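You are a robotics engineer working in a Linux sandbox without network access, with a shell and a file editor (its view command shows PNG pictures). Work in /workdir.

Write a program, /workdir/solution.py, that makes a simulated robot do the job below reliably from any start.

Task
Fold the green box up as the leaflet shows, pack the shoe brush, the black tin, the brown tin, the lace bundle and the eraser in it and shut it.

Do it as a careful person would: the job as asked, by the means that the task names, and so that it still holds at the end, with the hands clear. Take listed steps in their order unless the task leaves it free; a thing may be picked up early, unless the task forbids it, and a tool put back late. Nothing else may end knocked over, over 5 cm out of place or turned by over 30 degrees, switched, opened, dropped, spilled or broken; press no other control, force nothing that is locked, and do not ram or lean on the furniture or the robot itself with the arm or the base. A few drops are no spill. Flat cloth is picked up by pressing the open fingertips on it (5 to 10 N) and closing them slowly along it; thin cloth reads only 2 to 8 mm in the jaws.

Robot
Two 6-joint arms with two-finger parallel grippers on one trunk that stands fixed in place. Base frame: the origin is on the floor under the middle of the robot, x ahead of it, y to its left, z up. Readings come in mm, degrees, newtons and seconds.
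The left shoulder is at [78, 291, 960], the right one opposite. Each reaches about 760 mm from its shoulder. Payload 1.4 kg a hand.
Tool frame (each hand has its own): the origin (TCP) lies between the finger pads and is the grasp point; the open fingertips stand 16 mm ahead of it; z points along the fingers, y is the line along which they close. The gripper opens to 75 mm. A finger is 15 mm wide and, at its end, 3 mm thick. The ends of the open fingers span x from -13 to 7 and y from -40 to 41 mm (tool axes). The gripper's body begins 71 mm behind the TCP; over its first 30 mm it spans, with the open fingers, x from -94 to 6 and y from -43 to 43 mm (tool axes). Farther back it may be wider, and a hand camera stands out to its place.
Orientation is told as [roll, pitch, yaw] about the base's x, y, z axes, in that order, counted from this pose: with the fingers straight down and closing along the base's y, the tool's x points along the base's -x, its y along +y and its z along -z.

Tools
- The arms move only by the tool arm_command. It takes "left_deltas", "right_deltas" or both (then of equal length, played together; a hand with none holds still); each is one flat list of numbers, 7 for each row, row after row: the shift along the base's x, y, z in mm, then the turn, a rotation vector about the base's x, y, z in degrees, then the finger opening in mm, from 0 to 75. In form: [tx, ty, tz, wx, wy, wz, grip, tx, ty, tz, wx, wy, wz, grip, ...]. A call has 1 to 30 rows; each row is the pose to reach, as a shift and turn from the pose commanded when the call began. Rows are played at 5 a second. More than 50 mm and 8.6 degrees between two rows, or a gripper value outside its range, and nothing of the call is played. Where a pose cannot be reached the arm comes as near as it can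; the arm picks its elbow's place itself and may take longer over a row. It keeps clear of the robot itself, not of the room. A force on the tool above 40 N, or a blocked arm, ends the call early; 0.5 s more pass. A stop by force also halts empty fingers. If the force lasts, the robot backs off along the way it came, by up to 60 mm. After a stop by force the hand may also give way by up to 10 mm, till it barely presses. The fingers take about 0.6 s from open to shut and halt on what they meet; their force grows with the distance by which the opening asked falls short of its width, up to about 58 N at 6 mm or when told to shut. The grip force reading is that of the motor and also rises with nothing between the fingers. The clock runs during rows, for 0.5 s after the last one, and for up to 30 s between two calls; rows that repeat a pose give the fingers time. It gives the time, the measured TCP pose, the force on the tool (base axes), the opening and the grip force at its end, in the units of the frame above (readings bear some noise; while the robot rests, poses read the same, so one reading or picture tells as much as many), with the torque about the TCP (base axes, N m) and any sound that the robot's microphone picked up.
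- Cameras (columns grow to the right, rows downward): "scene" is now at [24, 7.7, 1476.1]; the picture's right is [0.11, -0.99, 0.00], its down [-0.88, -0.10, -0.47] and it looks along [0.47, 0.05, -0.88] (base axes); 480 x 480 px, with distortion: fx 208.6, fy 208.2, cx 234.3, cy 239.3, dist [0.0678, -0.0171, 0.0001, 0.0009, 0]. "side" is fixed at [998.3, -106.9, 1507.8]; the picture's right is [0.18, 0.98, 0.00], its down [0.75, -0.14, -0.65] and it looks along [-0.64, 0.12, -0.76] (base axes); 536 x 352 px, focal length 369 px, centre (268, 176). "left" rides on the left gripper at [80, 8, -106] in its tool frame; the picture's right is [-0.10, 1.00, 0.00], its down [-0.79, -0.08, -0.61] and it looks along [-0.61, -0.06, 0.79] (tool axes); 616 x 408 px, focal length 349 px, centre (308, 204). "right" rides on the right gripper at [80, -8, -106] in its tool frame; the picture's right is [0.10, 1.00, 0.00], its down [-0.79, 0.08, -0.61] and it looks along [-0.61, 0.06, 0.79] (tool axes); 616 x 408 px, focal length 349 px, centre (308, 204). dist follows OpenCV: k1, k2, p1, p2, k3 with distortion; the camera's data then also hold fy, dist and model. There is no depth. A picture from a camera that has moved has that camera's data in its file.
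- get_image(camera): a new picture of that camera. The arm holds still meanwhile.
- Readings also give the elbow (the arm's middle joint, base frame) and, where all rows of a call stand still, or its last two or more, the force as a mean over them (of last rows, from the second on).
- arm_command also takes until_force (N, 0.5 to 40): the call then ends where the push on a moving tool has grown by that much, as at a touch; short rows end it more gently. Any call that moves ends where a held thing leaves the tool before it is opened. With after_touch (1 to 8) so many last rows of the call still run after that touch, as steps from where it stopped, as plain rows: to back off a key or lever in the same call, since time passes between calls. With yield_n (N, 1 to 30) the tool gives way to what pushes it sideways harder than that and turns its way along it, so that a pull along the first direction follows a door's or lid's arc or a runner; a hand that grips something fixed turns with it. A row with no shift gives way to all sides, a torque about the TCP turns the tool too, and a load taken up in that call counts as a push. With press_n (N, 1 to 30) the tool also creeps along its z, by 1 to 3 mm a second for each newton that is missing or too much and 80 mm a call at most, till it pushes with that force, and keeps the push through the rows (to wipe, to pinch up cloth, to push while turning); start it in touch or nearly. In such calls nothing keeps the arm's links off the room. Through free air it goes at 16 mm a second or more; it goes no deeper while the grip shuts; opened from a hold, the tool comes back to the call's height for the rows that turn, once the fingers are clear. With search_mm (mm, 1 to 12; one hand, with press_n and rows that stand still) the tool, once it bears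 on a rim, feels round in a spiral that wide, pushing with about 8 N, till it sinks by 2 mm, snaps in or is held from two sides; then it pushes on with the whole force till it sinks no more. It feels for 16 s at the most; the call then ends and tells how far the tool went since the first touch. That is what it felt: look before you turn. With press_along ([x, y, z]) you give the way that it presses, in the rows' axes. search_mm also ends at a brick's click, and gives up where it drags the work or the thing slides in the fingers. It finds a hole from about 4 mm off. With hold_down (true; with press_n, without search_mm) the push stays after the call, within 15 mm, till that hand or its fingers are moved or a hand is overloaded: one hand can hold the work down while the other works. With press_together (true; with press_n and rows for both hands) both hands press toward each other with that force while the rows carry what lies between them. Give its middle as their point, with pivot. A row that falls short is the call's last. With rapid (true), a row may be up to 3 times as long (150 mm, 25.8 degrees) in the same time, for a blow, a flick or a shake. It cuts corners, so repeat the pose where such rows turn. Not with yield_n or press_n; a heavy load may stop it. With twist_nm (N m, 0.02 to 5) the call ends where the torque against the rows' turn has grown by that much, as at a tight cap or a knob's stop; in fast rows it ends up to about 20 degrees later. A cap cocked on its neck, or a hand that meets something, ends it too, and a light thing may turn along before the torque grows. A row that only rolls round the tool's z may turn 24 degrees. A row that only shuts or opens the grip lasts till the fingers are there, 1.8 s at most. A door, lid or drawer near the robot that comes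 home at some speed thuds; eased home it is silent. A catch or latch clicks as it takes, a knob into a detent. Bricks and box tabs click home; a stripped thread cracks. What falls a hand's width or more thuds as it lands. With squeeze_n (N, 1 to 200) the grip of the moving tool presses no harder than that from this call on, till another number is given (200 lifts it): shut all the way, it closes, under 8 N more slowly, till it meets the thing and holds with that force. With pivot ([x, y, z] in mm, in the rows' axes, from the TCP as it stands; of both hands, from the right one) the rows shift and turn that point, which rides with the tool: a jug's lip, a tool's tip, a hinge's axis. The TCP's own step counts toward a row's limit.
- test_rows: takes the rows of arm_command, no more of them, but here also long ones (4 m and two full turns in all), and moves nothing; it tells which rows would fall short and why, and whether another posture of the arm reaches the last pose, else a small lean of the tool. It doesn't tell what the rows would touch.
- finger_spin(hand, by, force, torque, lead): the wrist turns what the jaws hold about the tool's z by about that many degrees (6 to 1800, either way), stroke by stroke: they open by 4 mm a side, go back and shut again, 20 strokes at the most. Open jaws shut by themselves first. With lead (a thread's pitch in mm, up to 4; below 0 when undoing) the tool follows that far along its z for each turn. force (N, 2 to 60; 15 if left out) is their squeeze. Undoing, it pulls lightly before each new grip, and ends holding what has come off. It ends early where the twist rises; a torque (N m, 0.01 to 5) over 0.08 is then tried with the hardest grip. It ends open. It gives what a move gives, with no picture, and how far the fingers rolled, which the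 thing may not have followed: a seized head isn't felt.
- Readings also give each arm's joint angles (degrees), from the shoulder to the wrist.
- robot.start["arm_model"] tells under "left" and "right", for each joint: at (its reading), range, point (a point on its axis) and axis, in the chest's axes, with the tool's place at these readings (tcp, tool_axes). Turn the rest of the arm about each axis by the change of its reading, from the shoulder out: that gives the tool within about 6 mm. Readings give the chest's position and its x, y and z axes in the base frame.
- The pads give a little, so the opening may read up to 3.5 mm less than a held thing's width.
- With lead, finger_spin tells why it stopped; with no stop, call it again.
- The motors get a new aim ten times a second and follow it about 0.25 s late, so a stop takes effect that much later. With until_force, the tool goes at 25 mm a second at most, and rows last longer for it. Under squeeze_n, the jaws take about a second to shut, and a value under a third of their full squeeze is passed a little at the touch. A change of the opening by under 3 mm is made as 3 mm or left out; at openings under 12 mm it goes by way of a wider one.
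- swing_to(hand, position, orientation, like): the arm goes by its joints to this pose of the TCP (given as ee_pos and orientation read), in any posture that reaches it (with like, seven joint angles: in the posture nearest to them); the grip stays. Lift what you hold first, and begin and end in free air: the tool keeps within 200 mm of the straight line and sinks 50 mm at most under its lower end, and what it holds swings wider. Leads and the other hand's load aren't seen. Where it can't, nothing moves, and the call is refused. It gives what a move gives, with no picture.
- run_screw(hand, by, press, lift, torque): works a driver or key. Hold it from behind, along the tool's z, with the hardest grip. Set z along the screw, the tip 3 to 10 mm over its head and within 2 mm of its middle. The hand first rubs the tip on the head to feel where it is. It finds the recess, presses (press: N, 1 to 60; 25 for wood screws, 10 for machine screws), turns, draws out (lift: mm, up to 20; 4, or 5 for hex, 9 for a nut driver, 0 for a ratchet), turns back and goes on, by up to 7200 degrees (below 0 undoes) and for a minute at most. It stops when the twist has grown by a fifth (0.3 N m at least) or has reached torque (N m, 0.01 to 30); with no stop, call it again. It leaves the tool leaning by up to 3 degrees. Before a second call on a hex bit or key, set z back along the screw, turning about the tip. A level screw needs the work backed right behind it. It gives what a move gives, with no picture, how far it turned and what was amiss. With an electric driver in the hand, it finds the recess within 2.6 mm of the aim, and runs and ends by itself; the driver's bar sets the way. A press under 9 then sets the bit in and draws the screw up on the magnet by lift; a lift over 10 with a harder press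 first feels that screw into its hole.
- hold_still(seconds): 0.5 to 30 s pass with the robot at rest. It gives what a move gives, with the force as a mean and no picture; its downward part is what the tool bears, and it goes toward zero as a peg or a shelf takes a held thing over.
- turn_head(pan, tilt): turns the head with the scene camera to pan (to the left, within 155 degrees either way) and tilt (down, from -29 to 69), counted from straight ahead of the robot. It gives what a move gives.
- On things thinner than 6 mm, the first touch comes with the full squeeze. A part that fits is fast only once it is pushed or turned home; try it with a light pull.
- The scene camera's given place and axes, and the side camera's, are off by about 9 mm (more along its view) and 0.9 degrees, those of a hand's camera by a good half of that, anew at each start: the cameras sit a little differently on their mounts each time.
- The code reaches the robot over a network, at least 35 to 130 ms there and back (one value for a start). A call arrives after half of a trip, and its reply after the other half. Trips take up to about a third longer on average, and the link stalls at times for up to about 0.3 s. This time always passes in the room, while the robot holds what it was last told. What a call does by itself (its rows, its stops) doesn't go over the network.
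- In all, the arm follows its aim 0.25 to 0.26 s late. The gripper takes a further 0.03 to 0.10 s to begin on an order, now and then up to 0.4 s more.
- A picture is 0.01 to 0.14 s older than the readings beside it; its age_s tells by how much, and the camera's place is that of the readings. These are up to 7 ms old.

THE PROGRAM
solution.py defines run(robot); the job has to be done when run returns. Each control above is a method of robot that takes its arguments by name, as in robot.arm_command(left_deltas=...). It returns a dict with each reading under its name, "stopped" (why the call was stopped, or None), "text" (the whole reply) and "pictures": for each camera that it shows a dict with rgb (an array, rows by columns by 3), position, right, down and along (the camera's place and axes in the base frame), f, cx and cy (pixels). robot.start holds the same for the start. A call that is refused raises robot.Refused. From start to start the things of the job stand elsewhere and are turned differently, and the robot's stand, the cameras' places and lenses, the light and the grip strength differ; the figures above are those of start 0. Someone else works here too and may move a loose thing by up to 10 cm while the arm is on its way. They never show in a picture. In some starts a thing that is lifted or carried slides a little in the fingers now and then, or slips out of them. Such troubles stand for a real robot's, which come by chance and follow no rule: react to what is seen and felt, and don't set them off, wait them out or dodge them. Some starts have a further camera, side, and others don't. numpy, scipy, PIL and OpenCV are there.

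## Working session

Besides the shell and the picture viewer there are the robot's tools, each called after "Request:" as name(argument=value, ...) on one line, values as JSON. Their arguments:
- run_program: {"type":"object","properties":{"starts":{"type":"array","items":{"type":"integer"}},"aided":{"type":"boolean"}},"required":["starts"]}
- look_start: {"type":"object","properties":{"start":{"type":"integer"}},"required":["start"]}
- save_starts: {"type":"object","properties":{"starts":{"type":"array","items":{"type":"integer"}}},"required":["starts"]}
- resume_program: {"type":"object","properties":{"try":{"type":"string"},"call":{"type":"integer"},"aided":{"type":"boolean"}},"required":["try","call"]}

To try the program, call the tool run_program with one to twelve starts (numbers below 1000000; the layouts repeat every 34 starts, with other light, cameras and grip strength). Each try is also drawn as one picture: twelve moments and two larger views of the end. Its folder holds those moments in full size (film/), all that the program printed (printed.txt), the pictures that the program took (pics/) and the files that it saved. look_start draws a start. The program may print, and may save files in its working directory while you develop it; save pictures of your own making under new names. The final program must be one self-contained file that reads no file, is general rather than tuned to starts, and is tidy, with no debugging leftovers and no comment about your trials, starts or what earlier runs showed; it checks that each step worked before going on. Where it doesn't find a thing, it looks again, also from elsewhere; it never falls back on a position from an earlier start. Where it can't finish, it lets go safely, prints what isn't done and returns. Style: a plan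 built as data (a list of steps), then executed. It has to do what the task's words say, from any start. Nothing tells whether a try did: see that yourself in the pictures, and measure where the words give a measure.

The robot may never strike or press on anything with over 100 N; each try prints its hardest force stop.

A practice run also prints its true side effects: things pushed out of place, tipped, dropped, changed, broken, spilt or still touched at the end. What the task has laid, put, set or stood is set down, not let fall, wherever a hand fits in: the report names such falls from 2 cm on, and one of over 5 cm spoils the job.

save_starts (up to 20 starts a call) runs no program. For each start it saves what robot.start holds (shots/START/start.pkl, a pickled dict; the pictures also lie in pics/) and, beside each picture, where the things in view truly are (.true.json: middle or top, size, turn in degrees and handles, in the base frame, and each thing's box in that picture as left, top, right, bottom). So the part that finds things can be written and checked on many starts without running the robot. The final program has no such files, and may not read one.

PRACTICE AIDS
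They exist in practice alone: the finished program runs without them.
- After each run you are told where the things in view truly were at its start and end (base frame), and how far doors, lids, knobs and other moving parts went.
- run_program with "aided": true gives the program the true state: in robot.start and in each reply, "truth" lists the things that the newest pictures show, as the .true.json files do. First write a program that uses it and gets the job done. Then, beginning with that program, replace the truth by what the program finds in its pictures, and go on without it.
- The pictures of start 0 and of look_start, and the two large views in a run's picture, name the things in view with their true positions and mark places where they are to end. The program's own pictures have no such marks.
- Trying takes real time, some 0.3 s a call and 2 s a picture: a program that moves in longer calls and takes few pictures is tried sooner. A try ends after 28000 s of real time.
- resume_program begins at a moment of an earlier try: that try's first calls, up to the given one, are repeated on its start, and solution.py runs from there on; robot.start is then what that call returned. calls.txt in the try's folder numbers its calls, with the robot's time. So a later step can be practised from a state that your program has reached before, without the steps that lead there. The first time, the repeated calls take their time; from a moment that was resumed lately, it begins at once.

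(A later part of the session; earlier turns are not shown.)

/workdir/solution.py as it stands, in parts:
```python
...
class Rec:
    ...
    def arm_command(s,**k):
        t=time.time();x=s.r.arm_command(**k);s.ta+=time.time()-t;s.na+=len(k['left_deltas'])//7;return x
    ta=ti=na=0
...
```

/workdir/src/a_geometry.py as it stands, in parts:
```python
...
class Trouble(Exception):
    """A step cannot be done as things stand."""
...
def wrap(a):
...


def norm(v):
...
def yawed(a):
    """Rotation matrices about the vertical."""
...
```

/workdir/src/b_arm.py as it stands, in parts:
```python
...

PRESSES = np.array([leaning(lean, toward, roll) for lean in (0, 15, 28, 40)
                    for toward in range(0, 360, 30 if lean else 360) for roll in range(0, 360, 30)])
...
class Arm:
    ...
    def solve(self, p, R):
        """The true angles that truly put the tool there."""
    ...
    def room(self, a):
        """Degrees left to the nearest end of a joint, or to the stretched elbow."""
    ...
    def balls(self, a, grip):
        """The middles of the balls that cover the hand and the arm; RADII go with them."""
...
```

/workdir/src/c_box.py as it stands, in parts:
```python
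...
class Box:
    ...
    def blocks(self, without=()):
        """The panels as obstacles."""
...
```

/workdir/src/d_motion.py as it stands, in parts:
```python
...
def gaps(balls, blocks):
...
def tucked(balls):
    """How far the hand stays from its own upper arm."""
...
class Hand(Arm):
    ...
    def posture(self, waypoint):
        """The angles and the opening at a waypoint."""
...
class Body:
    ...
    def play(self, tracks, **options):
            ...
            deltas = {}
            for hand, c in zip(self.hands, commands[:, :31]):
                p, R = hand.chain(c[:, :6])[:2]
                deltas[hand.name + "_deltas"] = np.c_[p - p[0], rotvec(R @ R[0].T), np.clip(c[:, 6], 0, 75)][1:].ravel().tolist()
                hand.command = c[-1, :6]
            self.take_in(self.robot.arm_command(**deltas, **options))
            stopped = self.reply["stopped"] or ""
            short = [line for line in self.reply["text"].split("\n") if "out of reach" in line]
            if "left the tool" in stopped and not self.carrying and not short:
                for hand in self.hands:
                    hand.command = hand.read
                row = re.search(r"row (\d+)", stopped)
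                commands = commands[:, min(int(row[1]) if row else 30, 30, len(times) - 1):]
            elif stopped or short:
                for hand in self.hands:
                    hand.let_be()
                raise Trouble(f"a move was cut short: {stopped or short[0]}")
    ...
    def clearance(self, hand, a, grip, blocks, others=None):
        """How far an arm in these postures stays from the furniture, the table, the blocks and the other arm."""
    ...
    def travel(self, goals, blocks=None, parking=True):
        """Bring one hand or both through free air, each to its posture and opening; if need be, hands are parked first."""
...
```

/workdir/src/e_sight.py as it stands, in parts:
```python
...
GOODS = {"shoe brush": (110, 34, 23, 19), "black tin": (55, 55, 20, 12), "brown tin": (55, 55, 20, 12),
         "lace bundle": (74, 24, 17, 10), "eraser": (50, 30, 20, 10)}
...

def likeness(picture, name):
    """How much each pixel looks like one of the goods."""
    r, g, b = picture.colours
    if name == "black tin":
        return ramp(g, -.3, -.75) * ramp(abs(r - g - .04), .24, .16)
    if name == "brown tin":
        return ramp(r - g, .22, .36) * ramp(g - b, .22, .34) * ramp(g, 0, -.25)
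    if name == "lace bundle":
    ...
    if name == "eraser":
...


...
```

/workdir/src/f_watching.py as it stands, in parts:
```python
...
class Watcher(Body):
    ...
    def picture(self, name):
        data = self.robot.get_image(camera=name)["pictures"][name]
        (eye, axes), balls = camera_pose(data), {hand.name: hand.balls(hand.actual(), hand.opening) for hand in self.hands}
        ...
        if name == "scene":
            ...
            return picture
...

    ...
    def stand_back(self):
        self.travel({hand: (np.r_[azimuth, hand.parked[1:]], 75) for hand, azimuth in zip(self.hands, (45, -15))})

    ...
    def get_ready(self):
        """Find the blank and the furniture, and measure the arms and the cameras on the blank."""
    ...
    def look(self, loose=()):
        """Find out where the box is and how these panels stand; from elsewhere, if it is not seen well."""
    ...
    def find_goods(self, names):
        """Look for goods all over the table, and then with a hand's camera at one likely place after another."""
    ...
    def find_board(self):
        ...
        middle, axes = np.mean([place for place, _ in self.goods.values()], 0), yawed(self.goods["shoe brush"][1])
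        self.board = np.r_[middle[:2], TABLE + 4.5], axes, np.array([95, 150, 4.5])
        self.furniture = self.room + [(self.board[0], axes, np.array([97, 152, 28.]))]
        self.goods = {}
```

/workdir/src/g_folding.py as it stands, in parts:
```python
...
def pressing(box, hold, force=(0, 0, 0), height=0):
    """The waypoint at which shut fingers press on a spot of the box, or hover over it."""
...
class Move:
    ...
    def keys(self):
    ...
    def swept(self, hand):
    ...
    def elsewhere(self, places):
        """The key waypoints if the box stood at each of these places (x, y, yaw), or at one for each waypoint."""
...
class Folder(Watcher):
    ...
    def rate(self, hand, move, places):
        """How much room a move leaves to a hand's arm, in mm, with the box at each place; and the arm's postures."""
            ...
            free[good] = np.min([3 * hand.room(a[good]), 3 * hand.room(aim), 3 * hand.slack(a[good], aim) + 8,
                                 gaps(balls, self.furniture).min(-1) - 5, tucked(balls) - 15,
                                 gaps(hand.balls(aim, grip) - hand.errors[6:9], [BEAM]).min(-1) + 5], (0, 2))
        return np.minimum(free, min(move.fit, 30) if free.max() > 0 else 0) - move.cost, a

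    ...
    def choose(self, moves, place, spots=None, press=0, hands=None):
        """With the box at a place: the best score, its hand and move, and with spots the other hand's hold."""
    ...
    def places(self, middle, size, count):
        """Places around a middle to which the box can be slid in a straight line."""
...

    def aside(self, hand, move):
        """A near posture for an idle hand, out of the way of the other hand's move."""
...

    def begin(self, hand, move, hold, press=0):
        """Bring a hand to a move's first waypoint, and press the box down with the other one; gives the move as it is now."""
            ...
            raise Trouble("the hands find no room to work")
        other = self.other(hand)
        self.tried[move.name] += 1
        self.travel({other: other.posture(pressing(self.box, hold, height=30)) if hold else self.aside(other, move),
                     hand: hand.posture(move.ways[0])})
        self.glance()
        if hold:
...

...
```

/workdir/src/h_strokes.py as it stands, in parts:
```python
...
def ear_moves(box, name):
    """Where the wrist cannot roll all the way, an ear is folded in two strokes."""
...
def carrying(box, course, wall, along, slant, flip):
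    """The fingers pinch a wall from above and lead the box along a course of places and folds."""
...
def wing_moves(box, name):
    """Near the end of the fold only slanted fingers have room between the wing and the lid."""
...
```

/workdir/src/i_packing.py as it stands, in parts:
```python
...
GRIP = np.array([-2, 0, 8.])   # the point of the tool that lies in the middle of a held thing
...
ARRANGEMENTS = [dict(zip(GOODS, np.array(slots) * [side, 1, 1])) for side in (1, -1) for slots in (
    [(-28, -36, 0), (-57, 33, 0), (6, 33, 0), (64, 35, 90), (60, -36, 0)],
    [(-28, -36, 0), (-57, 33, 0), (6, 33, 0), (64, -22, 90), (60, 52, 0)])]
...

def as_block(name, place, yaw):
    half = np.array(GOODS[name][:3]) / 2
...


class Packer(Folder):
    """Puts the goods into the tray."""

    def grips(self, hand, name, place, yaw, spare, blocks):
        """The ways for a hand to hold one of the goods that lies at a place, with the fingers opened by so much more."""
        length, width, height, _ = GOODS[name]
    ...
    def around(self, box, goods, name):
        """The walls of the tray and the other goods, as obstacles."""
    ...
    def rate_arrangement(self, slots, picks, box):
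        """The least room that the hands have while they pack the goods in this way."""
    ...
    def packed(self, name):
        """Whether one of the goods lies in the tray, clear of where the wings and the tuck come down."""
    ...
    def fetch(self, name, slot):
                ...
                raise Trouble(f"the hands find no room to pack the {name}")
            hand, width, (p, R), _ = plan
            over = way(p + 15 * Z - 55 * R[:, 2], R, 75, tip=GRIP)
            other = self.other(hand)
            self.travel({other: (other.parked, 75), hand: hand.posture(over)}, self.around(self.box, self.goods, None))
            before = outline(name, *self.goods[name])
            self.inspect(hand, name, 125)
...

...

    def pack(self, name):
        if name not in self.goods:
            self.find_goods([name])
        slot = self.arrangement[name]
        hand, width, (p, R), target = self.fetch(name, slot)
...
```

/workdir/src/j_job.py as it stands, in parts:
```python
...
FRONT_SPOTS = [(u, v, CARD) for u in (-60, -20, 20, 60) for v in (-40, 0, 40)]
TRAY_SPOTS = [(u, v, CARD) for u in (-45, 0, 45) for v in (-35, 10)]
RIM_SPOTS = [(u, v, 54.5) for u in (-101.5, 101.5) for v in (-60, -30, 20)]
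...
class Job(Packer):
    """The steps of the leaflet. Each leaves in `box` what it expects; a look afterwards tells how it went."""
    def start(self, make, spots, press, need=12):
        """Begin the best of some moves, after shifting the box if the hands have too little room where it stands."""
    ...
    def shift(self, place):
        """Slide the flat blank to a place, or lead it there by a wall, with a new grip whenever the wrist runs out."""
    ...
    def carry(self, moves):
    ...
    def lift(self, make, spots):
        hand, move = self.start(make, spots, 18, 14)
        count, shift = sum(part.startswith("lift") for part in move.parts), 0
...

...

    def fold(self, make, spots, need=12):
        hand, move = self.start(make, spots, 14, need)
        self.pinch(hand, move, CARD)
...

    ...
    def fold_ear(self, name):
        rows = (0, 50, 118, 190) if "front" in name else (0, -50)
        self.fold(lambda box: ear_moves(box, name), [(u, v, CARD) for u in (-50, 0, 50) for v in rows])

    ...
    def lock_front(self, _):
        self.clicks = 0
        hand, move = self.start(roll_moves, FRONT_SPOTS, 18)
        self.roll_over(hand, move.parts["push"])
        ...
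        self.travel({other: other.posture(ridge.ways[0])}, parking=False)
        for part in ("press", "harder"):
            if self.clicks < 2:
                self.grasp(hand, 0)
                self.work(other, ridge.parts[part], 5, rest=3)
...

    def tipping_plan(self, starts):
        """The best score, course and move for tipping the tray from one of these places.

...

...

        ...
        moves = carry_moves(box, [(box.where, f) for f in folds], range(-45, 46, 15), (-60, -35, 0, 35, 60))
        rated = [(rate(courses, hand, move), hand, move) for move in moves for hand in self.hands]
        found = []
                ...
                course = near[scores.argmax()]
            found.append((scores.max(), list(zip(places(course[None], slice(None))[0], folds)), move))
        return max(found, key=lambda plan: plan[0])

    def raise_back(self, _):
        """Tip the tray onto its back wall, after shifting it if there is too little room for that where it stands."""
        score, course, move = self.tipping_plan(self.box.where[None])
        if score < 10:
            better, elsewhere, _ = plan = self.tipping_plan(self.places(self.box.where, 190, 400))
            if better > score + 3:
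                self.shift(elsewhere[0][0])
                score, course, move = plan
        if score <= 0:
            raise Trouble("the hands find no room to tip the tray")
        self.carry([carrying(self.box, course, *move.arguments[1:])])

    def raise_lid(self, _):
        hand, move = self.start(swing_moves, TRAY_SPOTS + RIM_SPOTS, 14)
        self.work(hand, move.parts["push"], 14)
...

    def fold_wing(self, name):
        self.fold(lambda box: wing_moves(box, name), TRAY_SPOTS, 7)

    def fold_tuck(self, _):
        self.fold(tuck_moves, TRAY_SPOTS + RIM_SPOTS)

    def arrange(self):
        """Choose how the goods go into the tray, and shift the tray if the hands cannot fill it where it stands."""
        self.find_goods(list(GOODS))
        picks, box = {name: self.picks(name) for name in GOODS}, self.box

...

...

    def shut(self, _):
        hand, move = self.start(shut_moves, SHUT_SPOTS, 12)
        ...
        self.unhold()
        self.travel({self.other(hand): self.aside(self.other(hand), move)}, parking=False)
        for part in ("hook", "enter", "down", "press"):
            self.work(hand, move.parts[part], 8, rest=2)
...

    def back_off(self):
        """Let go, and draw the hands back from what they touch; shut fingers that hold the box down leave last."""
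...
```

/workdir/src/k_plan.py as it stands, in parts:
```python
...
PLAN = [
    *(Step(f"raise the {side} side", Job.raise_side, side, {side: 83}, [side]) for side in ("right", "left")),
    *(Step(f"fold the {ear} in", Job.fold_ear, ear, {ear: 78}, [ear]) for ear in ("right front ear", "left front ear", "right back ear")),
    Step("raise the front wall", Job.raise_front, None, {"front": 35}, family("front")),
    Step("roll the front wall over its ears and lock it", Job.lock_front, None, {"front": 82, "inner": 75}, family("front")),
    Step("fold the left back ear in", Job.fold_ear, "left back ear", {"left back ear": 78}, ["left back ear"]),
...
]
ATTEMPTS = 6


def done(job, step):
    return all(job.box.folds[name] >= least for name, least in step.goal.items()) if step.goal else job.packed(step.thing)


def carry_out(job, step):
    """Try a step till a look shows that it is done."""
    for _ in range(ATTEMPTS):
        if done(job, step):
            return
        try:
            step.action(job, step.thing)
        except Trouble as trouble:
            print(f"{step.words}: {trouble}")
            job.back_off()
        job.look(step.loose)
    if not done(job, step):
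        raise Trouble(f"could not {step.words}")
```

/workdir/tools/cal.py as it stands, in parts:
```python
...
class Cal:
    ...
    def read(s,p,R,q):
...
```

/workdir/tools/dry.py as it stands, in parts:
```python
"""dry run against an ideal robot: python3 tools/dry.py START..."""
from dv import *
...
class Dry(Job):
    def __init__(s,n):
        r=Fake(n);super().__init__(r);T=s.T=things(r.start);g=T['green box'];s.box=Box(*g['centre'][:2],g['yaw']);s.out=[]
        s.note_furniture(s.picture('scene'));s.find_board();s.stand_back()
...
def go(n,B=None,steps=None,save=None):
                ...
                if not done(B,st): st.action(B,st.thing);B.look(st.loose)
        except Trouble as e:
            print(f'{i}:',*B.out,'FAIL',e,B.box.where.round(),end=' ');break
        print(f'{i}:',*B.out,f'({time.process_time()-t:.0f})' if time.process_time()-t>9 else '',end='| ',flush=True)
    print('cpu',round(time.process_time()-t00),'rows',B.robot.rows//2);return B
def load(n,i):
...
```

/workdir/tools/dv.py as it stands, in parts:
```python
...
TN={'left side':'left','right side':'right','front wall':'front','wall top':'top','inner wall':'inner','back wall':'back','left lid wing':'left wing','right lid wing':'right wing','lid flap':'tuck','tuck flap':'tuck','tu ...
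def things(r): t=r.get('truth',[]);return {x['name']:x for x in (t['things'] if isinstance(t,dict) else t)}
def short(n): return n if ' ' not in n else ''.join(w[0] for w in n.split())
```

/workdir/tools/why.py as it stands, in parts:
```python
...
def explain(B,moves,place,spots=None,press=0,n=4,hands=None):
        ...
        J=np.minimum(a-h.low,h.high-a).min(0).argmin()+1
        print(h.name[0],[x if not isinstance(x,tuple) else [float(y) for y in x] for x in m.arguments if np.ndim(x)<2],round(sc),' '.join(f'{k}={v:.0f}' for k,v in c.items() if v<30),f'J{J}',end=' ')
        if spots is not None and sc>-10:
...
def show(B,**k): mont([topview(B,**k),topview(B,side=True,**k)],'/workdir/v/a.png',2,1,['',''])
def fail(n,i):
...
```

```bash
cd /workdir; python3 - <<'E'
s=open('src/f_watching.py').read()
s=s.replace('''        self.board = np.r_[middle[:2], TABLE + 4.5], axes, np.array([95, 150, 4.5])
        self.furniture = self.room + [(self.board[0], axes, np.array([97, 152, 28.]))]
        self.goods = {}
''','''        self.board = np.r_[middle[:2], TABLE + 4.5], axes, np.array([96, 151, 4.5])
        self.furniture = self.room + [self.board] + [as_block(name, *where, 5) for name, where in self.goods.items()]
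        self.goods = {}
''')
open('src/f_watching.py','w').write(s)
s=open('src/i_packing.py').read()
i=s.index('def as_block');j=s.index('class Packer')
s=s[:i]+s[j:]
open('src/i_packing.py','w').write(s)
s=open('src/e_sight.py').read()
s=s.replace('''def likeness(''','''def as_block(name, place, yaw, margin=0):
    half = np.array(GOODS[name][:3]) / 2
    return place + half * Z, yawed(yaw), half * ([.9, .9, 1] if half[0] == half[1] else 1) + margin


def likeness(''')
open('src/e_sight.py','w').write(s)
s=open('src/j_job.py').read()
s=s.replace("hand, move = self.start(make, spots, 18, 14)","hand, move = self.start(make, spots, 15, 14)")
s=s.replace('''    def fold(self, make, spots, need=12):
        hand, move = self.start(make, spots, 14, need)''','''    def fold(self, make, spots, press, need=12):
        hand, move = self.start(make, spots, press, need)''')
s=s.replace('''        rows = (0, 50, 118, 190) if "front" in name else (0, -50)
        self.fold(lambda box: ear_moves(box, name), [(u, v, CARD) for u in (-50, 0, 50) for v in rows])''','''        rows = (0, 50, 118, 190) if "front" in name else (0, -50, -118 * (self.box.folds["front"] < 2))
        self.fold(lambda box: ear_moves(box, name), [(u, v, CARD) for u in (-65, -20, 20, 65) for v in rows], 8)''')
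s=s.replace("self.start(roll_moves, FRONT_SPOTS, 18)","self.start(roll_moves, FRONT_SPOTS, 15)")
s=s.replace("TRAY_SPOTS + RIM_SPOTS, 14)","TRAY_SPOTS + RIM_SPOTS, 12)")
s=s.replace("wing_moves(box, name), TRAY_SPOTS, 7)","wing_moves(box, name), TRAY_SPOTS, 11, 9)")
s=s.replace("self.fold(tuck_moves, TRAY_SPOTS + RIM_SPOTS)","self.fold(tuck_moves, TRAY_SPOTS + RIM_SPOTS, 12)")
s=s.replace('''        self.find_goods(list(GOODS))
        picks''','''        self.furniture = self.room + [self.board]
        self.find_goods(list(GOODS))
        picks''')
open('src/j_job.py','w').write(s)
s=open('src/b_arm.py').read()
s=s.replace("for lean in (0, 15, 28, 40)","for lean in (0, 15, 28, 40, 52)")
open('src/b_arm.py','w').write(s)
s=open('tools/dry.py').read()
s=s.replace("        except Trouble as e:\n            print(f'{i}:',*B.out,'FAIL',e,B.box.where.round(),end=' ');break","        except Exception as e:\n            print(f'{i}:',*B.out,'FAIL',repr(e) if not isinstance(e,Trouble) else e,B.box.where.round(),end=' ');break")
s=s.replace("'({time.process_time()-t:.0f})' if time.process_time()-t>9","'({time.process_time()-t:.0f})' if time.process_time()-t>25")
open('tools/dry.py','w').write(s)
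E
cat > tools/all.sh <<'E'
#!/bin/bash
# all.sh layouts...: dry runs on two cores, results in /tmp/dry/N.txt
mkdir -p /tmp/dry; cd /workdir
echo "$@" | tr ' ' '\n' | xargs -P2 -I{} sh -c './py tools/dry.py {} > /tmp/dry/{}.txt 2>&1'
for n in "$@"; do cat /tmp/dry/$n.txt; done
E
chmod +x tools/all.sh; pkill -f dry.py; tools/all.sh 0 12 2 3 24 8
```

```text
0) 0: l29 | 1: >33,-81,30 l30 r25 | 2: l19 >-53,-73,-58 l30 r30 | 3: >7,33,8 l30 r30 | 4: l30 | 5: r29 | 6: >64,29,12 l30 r18 | 7: >26,-42,-44 r30 l23 | 8: -0 FAIL the hands find no room to work [413.  94. -15.] cpu 71 rows 1841
12) 0: l29 | 1: >25,38,27 l30 r26 | 2: l19 >-32,-64,-34 r30 r29 | 3: r30 | 4: l26 | 5: r21 | 6: >2,88,12 r30 r27 | 7: >89,-15,31 l30 r20 | 8: -0 FAIL the hands find no room to work [425. 129.  75.] cpu 69 rows 1739
2) 0: l29 | 1: r19 | 2: l19 l12 | 3: r25 | 4: >61,3,-23 l30 l30 | 5: r21 | 6: r20 | 7: >71,-12,28 l30 r20 | 8: r22 | 9: l22 | 10: >-15,-33,1 r30 l20 l18 | 11: l20 l18 | 12: >-10,22,29 r22 r26 | 13: A6 l7 | 14: l6 | 15: r11 | 16: l12 | 17: r24 | 18: >-57,-82,-5 l22 r27 | cpu 54 rows 3693
3) 0: l29 | 1: >-3,-38,-9 l30 r23 | 2: l19 >-54,-33,-67 l30 r30 | 3: >45,21,27 l30 r30 | 4: l26 | 5: r24 | 6: r15 | 7: >106,9,40 l30 r20 | 8: -0 FAIL the hands find no room to work [436. 167.  72.] cpu 64 rows 1792
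24) 0: l29 | 1: >-51,-5,25 l30 r14 | 2: >51,19,17 l30 l19 l12 | 3: l19 l20 l10 | 4: >46,55,-24 l30 l19 | 5: >-34,-33,16 l30 l19 | 6: >26,-31,-28 l30 r23 | 7: >62,-10,36 l30 r18 | 8: FAIL the hands find no room to tip the tray [409. 219.  83.] cpu 86 rows 2142
8) 0: l18 | 1: >14,-17,27 l30 r14 | 2: l11 >61,63,-8 l30 l21 | 3: l4 >0,0,4 l30 l11 | 4: >4,-8,-10 l30 l19 | 5: >-10,7,13 l30 l13 | 6: >32,-99,-20 l30 r22 | 7: >30,42,43 l30 r7 | 8: l29 | 9: l19 | 10: >67,66,51 l26 l20 l14 | 11: >-1,23,-47 r30 l20 >-24,-32,30 l30 l18 | 12: >5,30,-14 r30 FAIL the left hand cannot make way [366. 209.  25.] cpu 130 rows 3201
```

```bash
cd /workdir; cat > /tmp/t.py <<'E'
from why import *
for n in (0,12):
    B=load(n,8);t=time.time();sc,course,move=B.tipping_plan(B.box.where[None]);m=carrying(B.box,course,*move.arguments[1:])
    print(n,round(sc),move.arguments[1:],B.box.where.round(),course[8][0].round(),course[-1][0].round(),round(time.time()-t))
    explain(B,[m],B.box.where)
    for h in B.hands:
        sw=m.swept(h);print(h.name,B.rate(h,m,B.box.where[None])[0],[(int(b.folds['base']),int(np.nan_to_num(g.min())),int(g.argmin())) for s,b in zip(sw,m.keys[4]) for g in [gaps(s,b.blocks())[-12:]] if g.min()<20])
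E
sed -i 's/for x in m.arguments if np.ndim(x)<2\]/for x in m.arguments if not isinstance(x,list) and np.ndim(x)<2]/' tools/why.py; ./py /tmp/t.py
```

```text
0 25 ('left', 0, 0, -1) [413.  94. -15.] [421.  89.  -3.] [419.  89.  -4.] 9
l ['left', 0, 0, -1] 3 room=3 raim=3 fit=25 J6 
left [0.] [(80, -14, 1)]
right [-297.] []
12 24 ('right', 35, 15, -1) [425. 129.  75.] [510.  64.  54.] [514.  69.  53.] 7
left [-297.] []
right [-297.] []
```

```bash
cd /workdir; cat > /tmp/t.py <<'E'
from why import *
B=load(12,8);sc,course,move=B.tipping_plan(B.box.where[None]);m=carrying(B.box,course,*move.arguments[1:])
print(sc,move.kept,m.kept,len(m.ways),len(course))
P=np.array([c[0] for c in course]);print(P.round().T)
for h in B.hands:
    print(B.rate(h,move,P[np.clip(move.kept-3,0,len(P)-1)][None])[0]);print(h.room(h.solve(*m.keys[:2])).round(),h.room(h.solve(*move.elsewhere(P[np.clip(move.kept-3,0,len(P)-1)][None])[:2])).round())
E
./py /tmp/t.py
```

```text
23.70818229207616 [ 0  1  4  5  6  7  8  9 10 11] [ 0  1  4  5  6  7  8  9 10 11 12 13 14 15 16 18 21 22] 23 18
[[425. 430. 439. 449. 460. 471. 484. 497. 510. 510. 510. 510. 510. 511. 512. 513. 513. 514.]
 [129. 125. 118. 111. 103.  94.  84.  75.  64.  64.  64.  64.  64.  65.  66.  67.  68.  69.]
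 [ 75.  74.  72.  69.  66.  63.  60.  57.  54.  54.  54.  54.  54.  54.  53.  53.  53.  53.]]
[23.7]
[ 10.  21.  35.  48.  61.  57.  48.  40.  35.  33.  43.  57.  72.  52.  38. -99. -99. -99.] [[10. 21. 35. 48. 61. 57. 48. 40. 35. 33.]]
[-297.]
[-99. -99. -99. -99. -99. -99. -99. -99. -99. -99. -99. -99. -99. -99. -99. -99. -99. -99.] [[-99. -99. -99. -99. -99. -99. -99. -99. -99. -99.]]
```

```bash
cd /workdir; python3 - <<'E'
s=open('src/g_folding.py').read()
s=s.replace('''                                 gaps(balls, self.furniture).min(-1) - 5, tucked(balls) - 15,
''','''                                 gaps(balls, self.furniture).min(-1) - 5, tucked(balls) - 15,
                                 (balls[..., 2] - RADII)[..., HAND:].min(-1) - TABLE - 10,
''')
open('src/g_folding.py','w').write(s)
s=open('src/j_job.py').read()
s=s.replace('''        rated = [(rate(courses, hand, move), hand''','''        for move in moves:
            move.kept = np.r_[0, 2:len(move.ways) - 2:2, len(move.ways) - 1]
        rated = [(rate(courses, hand, move), hand''')
s=s.replace('''            found.append((scores.max(), list(zip(places(course[None], slice(None))[0], folds)), move))
''','''            start, course = course[0], list(zip(places(course[None], slice(None))[0], folds))
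            move = carrying(Box(*start, box.folds), course, *move.arguments[1:])
            found.append((min(scores.max(), self.choose([move], start)[0]), start, move))
''')
s=s.replace('''        score, course, move = self.tipping_plan(self.box.where[None])
        if score < 10:
            better, elsewhere, _ = plan = self.tipping_plan(self.places(self.box.where, 190, 400))
            if better > score + 3:
                self.shift(elsewhere[0][0])
                score, course, move = plan
        if score <= 0:
            raise Trouble("the hands find no room to tip the tray")
        self.carry([carrying(self.box, course, *move.arguments[1:])])
''','''        score, _, move = self.tipping_plan(self.box.where[None])
        if score < 10:
            better, place, other = self.tipping_plan(self.places(self.box.where, 190, 400))
            if better > score + 3:
                self.shift(place)
                move = other.anew(self.box)
        self.carry([move])
''')
s=s.replace("The best score, course and move for tipping","The best score, start and move for tipping")
open('src/j_job.py','w').write(s)
E
cat > /tmp/t.py <<'E'
from why import *
B,L=fail(8,12);l=L[0];print(l['move'].name,l['hand'].name,B.box.where.round(),[round(B.clearance(l['hand'],g[None],0,l['blocks'],l['swept'])[0]) for g in l['goals']]);show(B,balls=l['swept'][[0,-1]])
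E
./py /tmp/t.py; (tools/all.sh $(seq 0 33) > /tmp/all.txt 2>&1 &)
```

```text
['>5,30,-14', 'r30'] the left hand cannot make way aside:239<begin:247<begin:25<carry:54<shift:36<shift:26<start:20<fold:95<fold_tuck:213
['carrying', 'left', -40, -30, -1] left [366. 209.  25.] [48, 64, 40, 81, 73, 13, -43, 42]
```

```bash
cd /workdir; cat > /tmp/t.py <<'E'
from why import *
B,L=fail(8,12);l=L[0];h=l['hand'];print(h.grip,[(round(float(h.room(g))),B.clearance(h,g[None],h.grip,l['blocks'],l['swept'])[0].round()) for g in l['goals']],h.low,h.high,h.target)
E
./py /tmp/t.py
```

```text
['>5,30,-14', 'r30'] the left hand cannot make way aside:239<begin:247<begin:25<carry:54<shift:36<shift:26<start:20<fold:95<fold_tuck:213
75 [(10, np.float64(20.0)), (-6, np.float64(64.0)), (-53, np.float64(40.0)), (-39, np.float64(81.0)), (-60, np.float64(73.0)), (17, np.float64(8.0)), (17, np.float64(-47.0)), (17, np.float64(11.0))] [-173.  -178.   -11.8  -74.2  -88.  -118. ] [148.   28.  161.2 101.8  88.  118. ] [ -36.7 -142.7  118.    91.6   16.3  -63.3]
```

```bash
cd /workdir; mkdir -p /tmp/new; cp src/*.py /tmp/new/; cd /tmp/new; python3 - <<'E'
s=open('g_folding.py').read()
i=s.index('    def aside(');j=s.index('    def begin(')
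s=s[:i]+'''    def aside(self, hand, swept, boxes):
        """A near posture for an idle hand, out of the way of the other arm's postures and of the box in these shapes."""
        noise = self.random.normal(size=(300, 6)) * self.random.uniform(size=(300, 1)) * [45, 25, 25, 20, 15, 0]
        goals = np.r_[[hand.target], hand.target + noise[:150], hand.parked + noise[150:]]
        goals = goals[hand.room(goals) > 5]
        free = self.clearance(hand, goals, hand.grip, [block for box in boxes for block in box.blocks()], swept)
        if free.max() < 12:
            raise Trouble(f"the {hand.name} hand cannot make way")
        return goals[(2 * np.minimum(free, 40) - abs(goals - hand.target).max(1) / 3).argmax()], hand.grip

'''+s[j:]
s=s.replace('''        self.travel({other: other.posture(pressing(self.box, hold, height=30)) if hold else self.aside(other, move),
                     hand: hand.posture(move.ways[0])})
''','''        goal = other.posture(pressing(self.box, hold, height=30)) if hold else self.aside(other, move.swept(hand), move.keys[4])
        self.travel({other: goal, hand: hand.posture(move.ways[0])})
''')
open('g_folding.py','w').write(s)

s=open('j_job.py').read()
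s=s.replace('''        self.travel({self.other(hand): self.aside(self.other(hand), move)}, parking=False)
''','''        other = self.other(hand)
        self.travel({other: self.aside(other, move.swept(hand), move.keys[4])}, parking=False)
''')
i=s.index('    def arrange(');j=s.index('    def shut(')
s=s[:i]+'''    def arrange(self, names):
        """Choose how these goods go into the tray, and shift the tray if the hands cannot fill it where it stands."""
        picks, box = {name: self.picks(name) for name in names}, self.box

        def best(place):
            effort = norm((place - box.where) * [1, 1, 3]) / 100
            return max(((self.rate_arrangement(slots, picks, Box(*place, box.folds)) - effort, place, slots)
                        for slots in ([self.arrangement] if len(names) < len(GOODS) else ARRANGEMENTS)), key=lambda plan: plan[0])

        score, place, self.arrangement = best(box.where)
        if score < 5:
            better, place, arrangement = max(map(best, self.places(box.where, 120, 100)[:30]), key=lambda plan: plan[0])
            if better > score + 1.5:
                self.arrangement = arrangement
                self.shift(place)

    def pack(self, name):
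        missing = [other for other in GOODS if other not in self.goods]
        if missing:
            self.find_goods(missing)
        self.furniture = self.room + [self.board] + [as_block(other, *self.goods[other], 5) for other in GOODS if not self.packed(other)]
        if not self.packed(name):
            self.arrange([other for other in GOODS if not self.packed(other)])
            self.put(name)

'''+s[j:]
open('j_job.py','w').write(s)

s=open('i_packing.py').read()
s=s.replace('''    def pack(self, name):
        if name not in self.goods:
            self.find_goods([name])
''','''    def put(self, name):
''')
s=s.replace('''            hand, width, (p, R), _ = plan
            over = way(p + 15 * Z - 55 * R[:, 2], R, 75, tip=GRIP)
            other = self.other(hand)
            self.travel({other: (other.parked, 75), hand: hand.posture(over)}, self.around(self.box, self.goods, None))
''','''            hand, _, (p, R), (q, Q) = plan
            over = hand.posture(way(p + 15 * Z - 55 * R[:, 2], R, 75, tip=GRIP))
            swept = hand.balls(np.linspace(over[0], hand.posture(way(q + 60 * Z, Q, 75, tip=GRIP))[0], 8), 75.)
            other = self.other(hand)
            self.travel({other: self.aside(other, swept, [self.box]), hand: over}, self.around(self.box, self.goods, None))
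''')
s=s.replace('''    """Puts the goods into the tray."""
''','''    """Puts the goods into the tray."""

    arrangement = ARRANGEMENTS[0]
''')
open('i_packing.py','w').write(s)
E
sed -n 95,141p i_packing.py | head -5; cat /tmp/dry/{0,1,2,3,4,5}.txt
```

```text
            if not plan:
                raise Trouble(f"the hands find no room to pack the {name}")
            hand, _, (p, R), (q, Q) = plan
            over = hand.posture(way(p + 15 * Z - 55 * R[:, 2], R, 75, tip=GRIP))
            swept = hand.balls(np.linspace(over[0], hand.posture(way(q + 60 * Z, Q, 75, tip=GRIP))[0], 8), 75.)
0) 0: l29 | 1: >33,-81,30 l30 r25 | 2: l19 >-53,-73,-58 l30 r30 | 3: >7,33,8 l30 r30 | 4: l30 | 5: r29 | 6: >64,29,12 l30 r18 | 7: >26,-42,-44 r30 l23 | 8: l2 | 9: l20 | 1) 0: l29 | 1: r17 | 2: l19 l27 | 3: r30 | 4: >30,10,-16 r30 l29 | 5: r23 | 6: r17 | 7: >18,-130,-54 l30 l23 | 8: l16 | 9: l20 | 10: >9,16,35 r30 l20 >0,-21,12 r30 l18 | 11: l11 | 12: >22,64,41 l22 r26 | 13: A0 l5 | 14: l4 | 15: FAIL the hands find no room to pack the brown tin [424. 127.  78.] cpu 54 rows 2978
2) 0: l29 | 1: r19 | 2: l19 l12 | 3: r25 | 4: >61,3,-23 l30 l30 | 5: r21 | 6: r20 | 3) 0: l29 | 1: >-3,-38,-9 l30 r23 | 2: l19 >-54,-33,-67 l30 r30 | 3: >45,21,27 l30 r30 | 4: l26 | 5: r24 | 6: r15 | 7: >106,9,40 l30 r20 | 8: -0 FAIL the hands find no room to work [436. 167.  72.] cpu 64 rows 1792cat: /tmp/dry/4.txt: No such file or directory
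cat: /tmp/dry/5.txt: No such file or directory
```

```bash
cd /tmp/new; python3 - <<'E'
s=open('k_plan.py').read()
i=s.index('ATTEMPTS = 6')
s=s[:i]+'''ATTEMPTS = 6


def done(job, step, leeway):
    if step.thing in GOODS:
        return job.packed(step.thing)
    return all(job.box.folds[name] >= least - leeway for name, least in step.goal.items())


def carry_out(job, step):
    """Try a step till a look shows that it is done."""
    for attempt in range(ATTEMPTS):
        try:
            step.action(job, step.thing)
        except Trouble as trouble:
            print(f"{step.words}: {trouble}")
            job.back_off()
        job.look(step.loose)
        if done(job, step, max(attempt - 1, 0)):
            return
    raise Trouble(f"could not {step.words}")


def run(robot):
    job, steps = Job(robot), list(PLAN)
    try:
        job.get_ready()
        while steps:
            carry_out(job, steps[0])
            steps.pop(0)
    except (Trouble, robot.Refused) as trouble:
        print(f"Stopped: {trouble}. Not done: {'; '.join(step.words for step in steps)}.")
        job.back_off()
    with contextlib.suppress(Trouble, robot.Refused):
        job.stand_back()
'''
open('k_plan.py','w').write(s)
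s=open('j_job.py').read()
s=s.replace('''        for part in ("press", "harder"):
            if self.clicks < 2:
''','''        for part in ("press", "harder", "press", "harder"):
            if not self.clicks:
''')
open('j_job.py','w').write(s)
s=open('f_watching.py').read()
s=s.replace("zip(self.hands, (45, -15))","zip(self.hands, (45, -25))")
open('f_watching.py','w').write(s)
E
cd /workdir; cat > tools/shell.py <<'E'
"""development shell for the simulator: logs estimates against the truth, saves states for resuming"""
from dv import *
import dv,traceback,builtins
LOG=None
def log(*a):
    print(*a,file=LOG,flush=True) if LOG else print(*a)
dv.__dict__['print']=log
class Rec:
    def __init__(s,r): s.r=r;s.start=r.start;s.Refused=r.Refused;s.log=[];s.T={};s.fresh={};s.n=0;s.rows=0;s.t=r.start.get('time_s',0);s.take(r.start)
    def take(s,x):
        t=things(x);s.T.update(t);s.fresh.update(t);s.t=x.get('time_s',s.t)
    def __getattr__(s,k):
        f=getattr(s.r,k)
        def call(**a):
            x=f(**a);s.n+=1;s.take(x);s.rows+=len(a.get('left_deltas',()))//7
            if k=='get_image':
                B=s.B;s.log.append(dict(camera=a['camera'],call=s.n,T=dict(s.T),hands=copy.deepcopy(B.hands),box=B.box and (B.box.where,B.box.folds),goods=dict(B.goods),head=B.head))
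            elif x.get('stopped') and 'left the tool' not in x['stopped'] or 'heard' in x['text']:
                log('   !',s.n,[l[:110] for l in x['text'].split('\n') if l.startswith(('heard','stopped'))])
            return x
        return call
def truebox(T):
    g=T['green box'];return Box(*g['centre'][:2],g['yaw'],{TN.get(n[10:],n[10:]):x['now'] for n,x in T.items() if n.startswith('green box ') and 'now' in x})
class Dev(Job):
    peek=False
    def report(s,tag,show=()):
        R=s.robot
        if 'green box' not in R.T: return log(f'  #{R.n} {tag}',s.box.where.round(),*[f'{short(n)}={s.box.folds[n]:.0f}' for n in show])
        t=truebox(R.T);e=s.box.where-t.where;e[2]=wrap(e[2]);seen={TN.get(n[10:],n[10:]) for n in R.fresh};R.fresh={}
        bad=[n for n in PANELS if n in seen and(n in show or abs(s.box.folds[n]-t.folds[n])>5)];tilt=R.T['green box'].get('tilt',0)
        log(f'  #{R.n} {tag}',t.where.round(),'e',e.round(1),*[f'{short(n)}={t.folds[n]:.0f}{s.box.folds[n]-t.folds[n]:+.0f}' for n in bad],f'TILT {tilt}' if tilt and tilt>2 else '')
    def see(s,loose=(),*a):
        r=super().see(loose,*a);s.report(f'see {r:.2f} p{len(s.robot.log)}',loose if len(loose)<5 else ());return r
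    def choose(s,*a): s.last=r=super().choose(*a);return r
    def begin(s,h,m,hold,*a):
        if h: log(f'  go {h.name[0]}{s.last[0]:.0f}',re.sub(r"np.\w+\((.*?)\)|'",r'\1',m.name)[:90],hold and (hold[0][:2],int(hold[1])))
        s.move_now=m;return super().begin(h,m,hold,*a)
    def shift(s,p): log('  shift',(p-s.box.where).round());super().shift(p)
    def work(s,h,w,*a,**k):
        super().work(h,w,*a,**k)
        if s.peek and 'green box' in s.robot.T:
            s.picture('scene');t=truebox(s.robot.T);pv=getattr(s,'prev',t);s.prev=t;q=lambda v:(v@t.R).round(1)
            log(f'    #{s.robot.n} {h.name[0]} lag',q(h.lag()),f'g{h.opening:.1f}',*([t.where.round()] if abs(t.where-pv.where).max()>1.5 else []),*[f'{short(n)}={t.folds[n]:.0f}' for n in PANELS if abs(t.folds[n]-pv.folds[n])>1.5])
    def spot(s,P,name,*a):
        r=super().spot(P,name,*a);t=s.robot.T.get(name)
        if r and t:
            p,y=s.goods[name];e=p[:2]-t['centre'][:2];ey=wrap(2*(y-t['yaw']-90*(name=='eraser')))/2*('tin' not in name)
            if norm(e)>4 or abs(ey)>4: log('   spot',short(name),e.round(),round(ey))
        elif not r: log('   miss',short(name))
        return r
    def save(s,i):
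        pickle.dump({k:v for k,v in s.__dict__.items() if k not in('robot','last','move_now')}|dict(_n=s.robot.n,_T=s.robot.T),open(f'state_{i}.pkl','wb'))
def main(robot,state=None,first=0,last=99,peek=(),hook=None):
    global LOG
    LOG=open('log.txt','w');r=Rec(robot);t0=time.time();i=-1;end='finished'
    if state:
        B=Dev.__new__(Dev);d=pickle.load(open(state,'rb'));r.n=d.pop('_n');r.T=d.pop('_T');B.__dict__.update(d);B.robot=r
    else: B=Dev(r)
    r.B=B
    try:
        if not state: B.get_ready();B.report('ready')
        if hook: hook(B)
        for i,st in enumerate(PLAN):
            if first<=i<=last:
                B.save(i);log(f'{i} {st.words} #{r.n} t={r.t:.0f} real={time.time()-t0:.0f} cpu={time.process_time():.0f} rows={r.rows}');B.peek=i in peek;carry_out(B,st)
        B.save(i+1 if last>i else last+1)
    except (Trouble,robot.Refused) as e: end=f'stopped at {i}: {e}';log(end);B.back_off()
    except Exception: end=f'crash at {i}';log(traceback.format_exc()[-900:])
    try:
        if last>=len(PLAN): B.stand_back()
    except Trouble as e: log(e)
    pickle.dump(dict(log=r.log,start=robot.start),open('rec.pkl','wb'));builtins.print(end,f't={r.t:.0f} real={time.time()-t0:.0f}')
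E
sleep 400; cat /tmp/dry/{0,2,3,4,5,6,7,8,9,10}.txt
```

```text
0) 0: l29 | 1: >33,-81,30 l30 r25 | 2: l19 >-53,-73,-58 l30 r30 | 3: >7,33,8 l30 r30 | 4: l30 | 5: r29 | 6: >64,29,12 l30 r18 | 7: >26,-42,-44 r30 l23 | 8: l2 | 9: l20 | 10: >-37,-79,33 l30 l20 >4,46,10 r30 l18 | 11: >68,45,25 r30 l20 l18 | 12: >1,20,18 l22 r25 | 13: A0 FAIL the hands find no room to pack the shoe brush [452. 130.  73.] cpu 100 rows 3125
2) 0: l29 | 1: r19 | 2: l19 l12 | 3: r25 | 4: >61,3,-23 l30 l30 | 5: r21 | 6: r20 | 7: >71,-12,28 l30 r20 | 8: r17 | 9: l20 | 10: >-15,-33,1 r30 l20 l18 | 11: l20 l18 | 12: >-28,39,25 r22 r25 | 13: A3 l3 | 14: l12 | 15: r11 | 16: l12 | 17: r24 | 18: >-64,-36,46 l22 l27 | cpu 50 rows 3656
3) 0: l29 | 1: >-3,-38,-9 l30 r23 | 2: l19 >-54,-33,-67 l30 r30 | 3: >45,21,27 l30 r30 | 4: l26 | 5: r24 | 6: r15 | 7: >106,9,40 l30 r20 | 8: l22 | 9: l19 | 10: >-42,-14,9 r30 l20 l18 | 11: >70,-26,10 r30 l20 l18 | 12: >-27,37,-31 r30 l23 | 13: A0 l2 | 14: l13 | 15: FAIL the hands find no room to pack the brown tin [433. 173.  14.] cpu 75 rows 3237
4) 0: l29 | 1: >31,-29,21 l30 r27 | 2: l19 >-57,-64,-31 r30 r30 | 3: r30 | 4: l25 l23 | 5: r29 | 6: r13 | 7: >48,-91,-55 r29 l24 | 8: l29 | 9: l19 | 10: >-5,20,38 r30 l20 >14,33,10 r30 l18 | 11: l11 | 12: >15,56,-32 r30 l24 | 13: A0 FAIL the hands find no room to pack the shoe brush [405.  73.  -3.] cpu 70 rows 2838
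5) 0: l29 | 1: >6,18,27 l30 r23 | 2: l19 >50,43,-13 l30 l26 | 3: l16 l17 l20 | 4: l8 | 5: >-39,32,24 l30 l25 | 6: >19,-128,-49 l30 r26 | 7: >105,51,39 l30 r20 | 8: l30 | 9: >5,-12,-82 l30 l22 | 10: >-51,-64,-5 l30 l20 >-23,1,4 r30 l18 | 11: l20 l18 | 12: >-37,59,-29 r30 l23 | 13: A4 l25 | 14: l32 | 15: l27 | 16: l4 | 17: r5 | 18: l26 | cpu 102 rows 4346
6) 0: l26 | 1: >72,-39,42 l30 r14 | 2: >-10,-8,-2 l30 l19 l14 l25 | 3: l19 l24 l21 | 4: >51,53,-14 l30 l21 | 5: >-76,-24,10 l30 l26 | 6: >34,-39,-40 l30 r23 | 7: >60,-11,41 l30 r18 | 8: >27,36,-17 l30 l13 | 9: >-128,-83,52 l30 r22 | 10: r19 >-7,-17,-15 l30 r18 | 11: >-16,46,-31 l30 r20 >123,-20,-56 l22 r18 | 12: >-50,90,-101 l20 l23 | 13: A20 l24 | 14: l24 | 15: l23 | 16: l20 | 17: l23 | 18: l25 | cpu 105 rows 4611
7) 0: l24 | 1: >9,41,38 l30 r23 | 2: >46,-11,-12 l30 l19 >8,9,-12 r30 l26 | 3: r30 | 4: l20 | 5: >-9,1,-1 r30 r19 | 6: r24 | 7: >93,-69,25 l30 r21 | 8: >-122,-106,-52 l30 l22 | 9: l20 | 10: >5,96,-78 l23 r20 >0,6,-24 l30 r18 | 11: >-1,8,-18 l30 r20 >24,5,-8 l30 r18 | 12: >1,-17,26 l30 r26 | 13: A0 FAIL the hands find no room to pack the shoe brush [ 335.   83. -161.] cpu 106 rows 3207
8) 0: l18 | 1: >14,-17,27 l30 r14 | 2: l11 >61,63,-8 l30 l21 | 3: l4 >0,0,4 l30 l11 | 4: >4,-8,-10 l30 l19 | 5: >-10,7,13 l30 l13 | 6: >32,-99,-20 l30 r22 | 7: >30,42,43 l30 r7 | 8: l29 | 9: l19 | 10: >67,66,51 l26 l20 l14 | 11: >-1,23,-47 r30 l20 >-24,-32,30 l30 l18 | 12: >5,30,-14 r30 FAIL the left hand cannot make way [366. 209.  25.] cpu 121 rows 3201
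9) 0: l22 | 1: >64,-32,-75 l30 l23 | 2: r19 r26 | 3: >65,-15,9 l30 l11 | 4: >-76,-20,16 l30 l29 | 5: r22 | 6: >29,30,56 l30 r23 | 7: >18,-9,-47 r30 l23 | 8: l30 | 9: l19 | 10: >-3,44,49 l30 l20 l13 | 11: >61,-8,25 l30 l19 l18 | 12: >-14,17,23 l22 r23 | 13: A9 l26 | 14: l30 | 15: l14 | 16: l19 | 17: r9 | 18: >-40,-18,34 l26 l27 | cpu 101 rows 4093
10) 0: >-53,-43,-10 l12 | 1: >40,11,25 l30 r16 | 2: -0 FAIL the hands find no room to work [303.  92.  49.] cpu 42 rows 554
```

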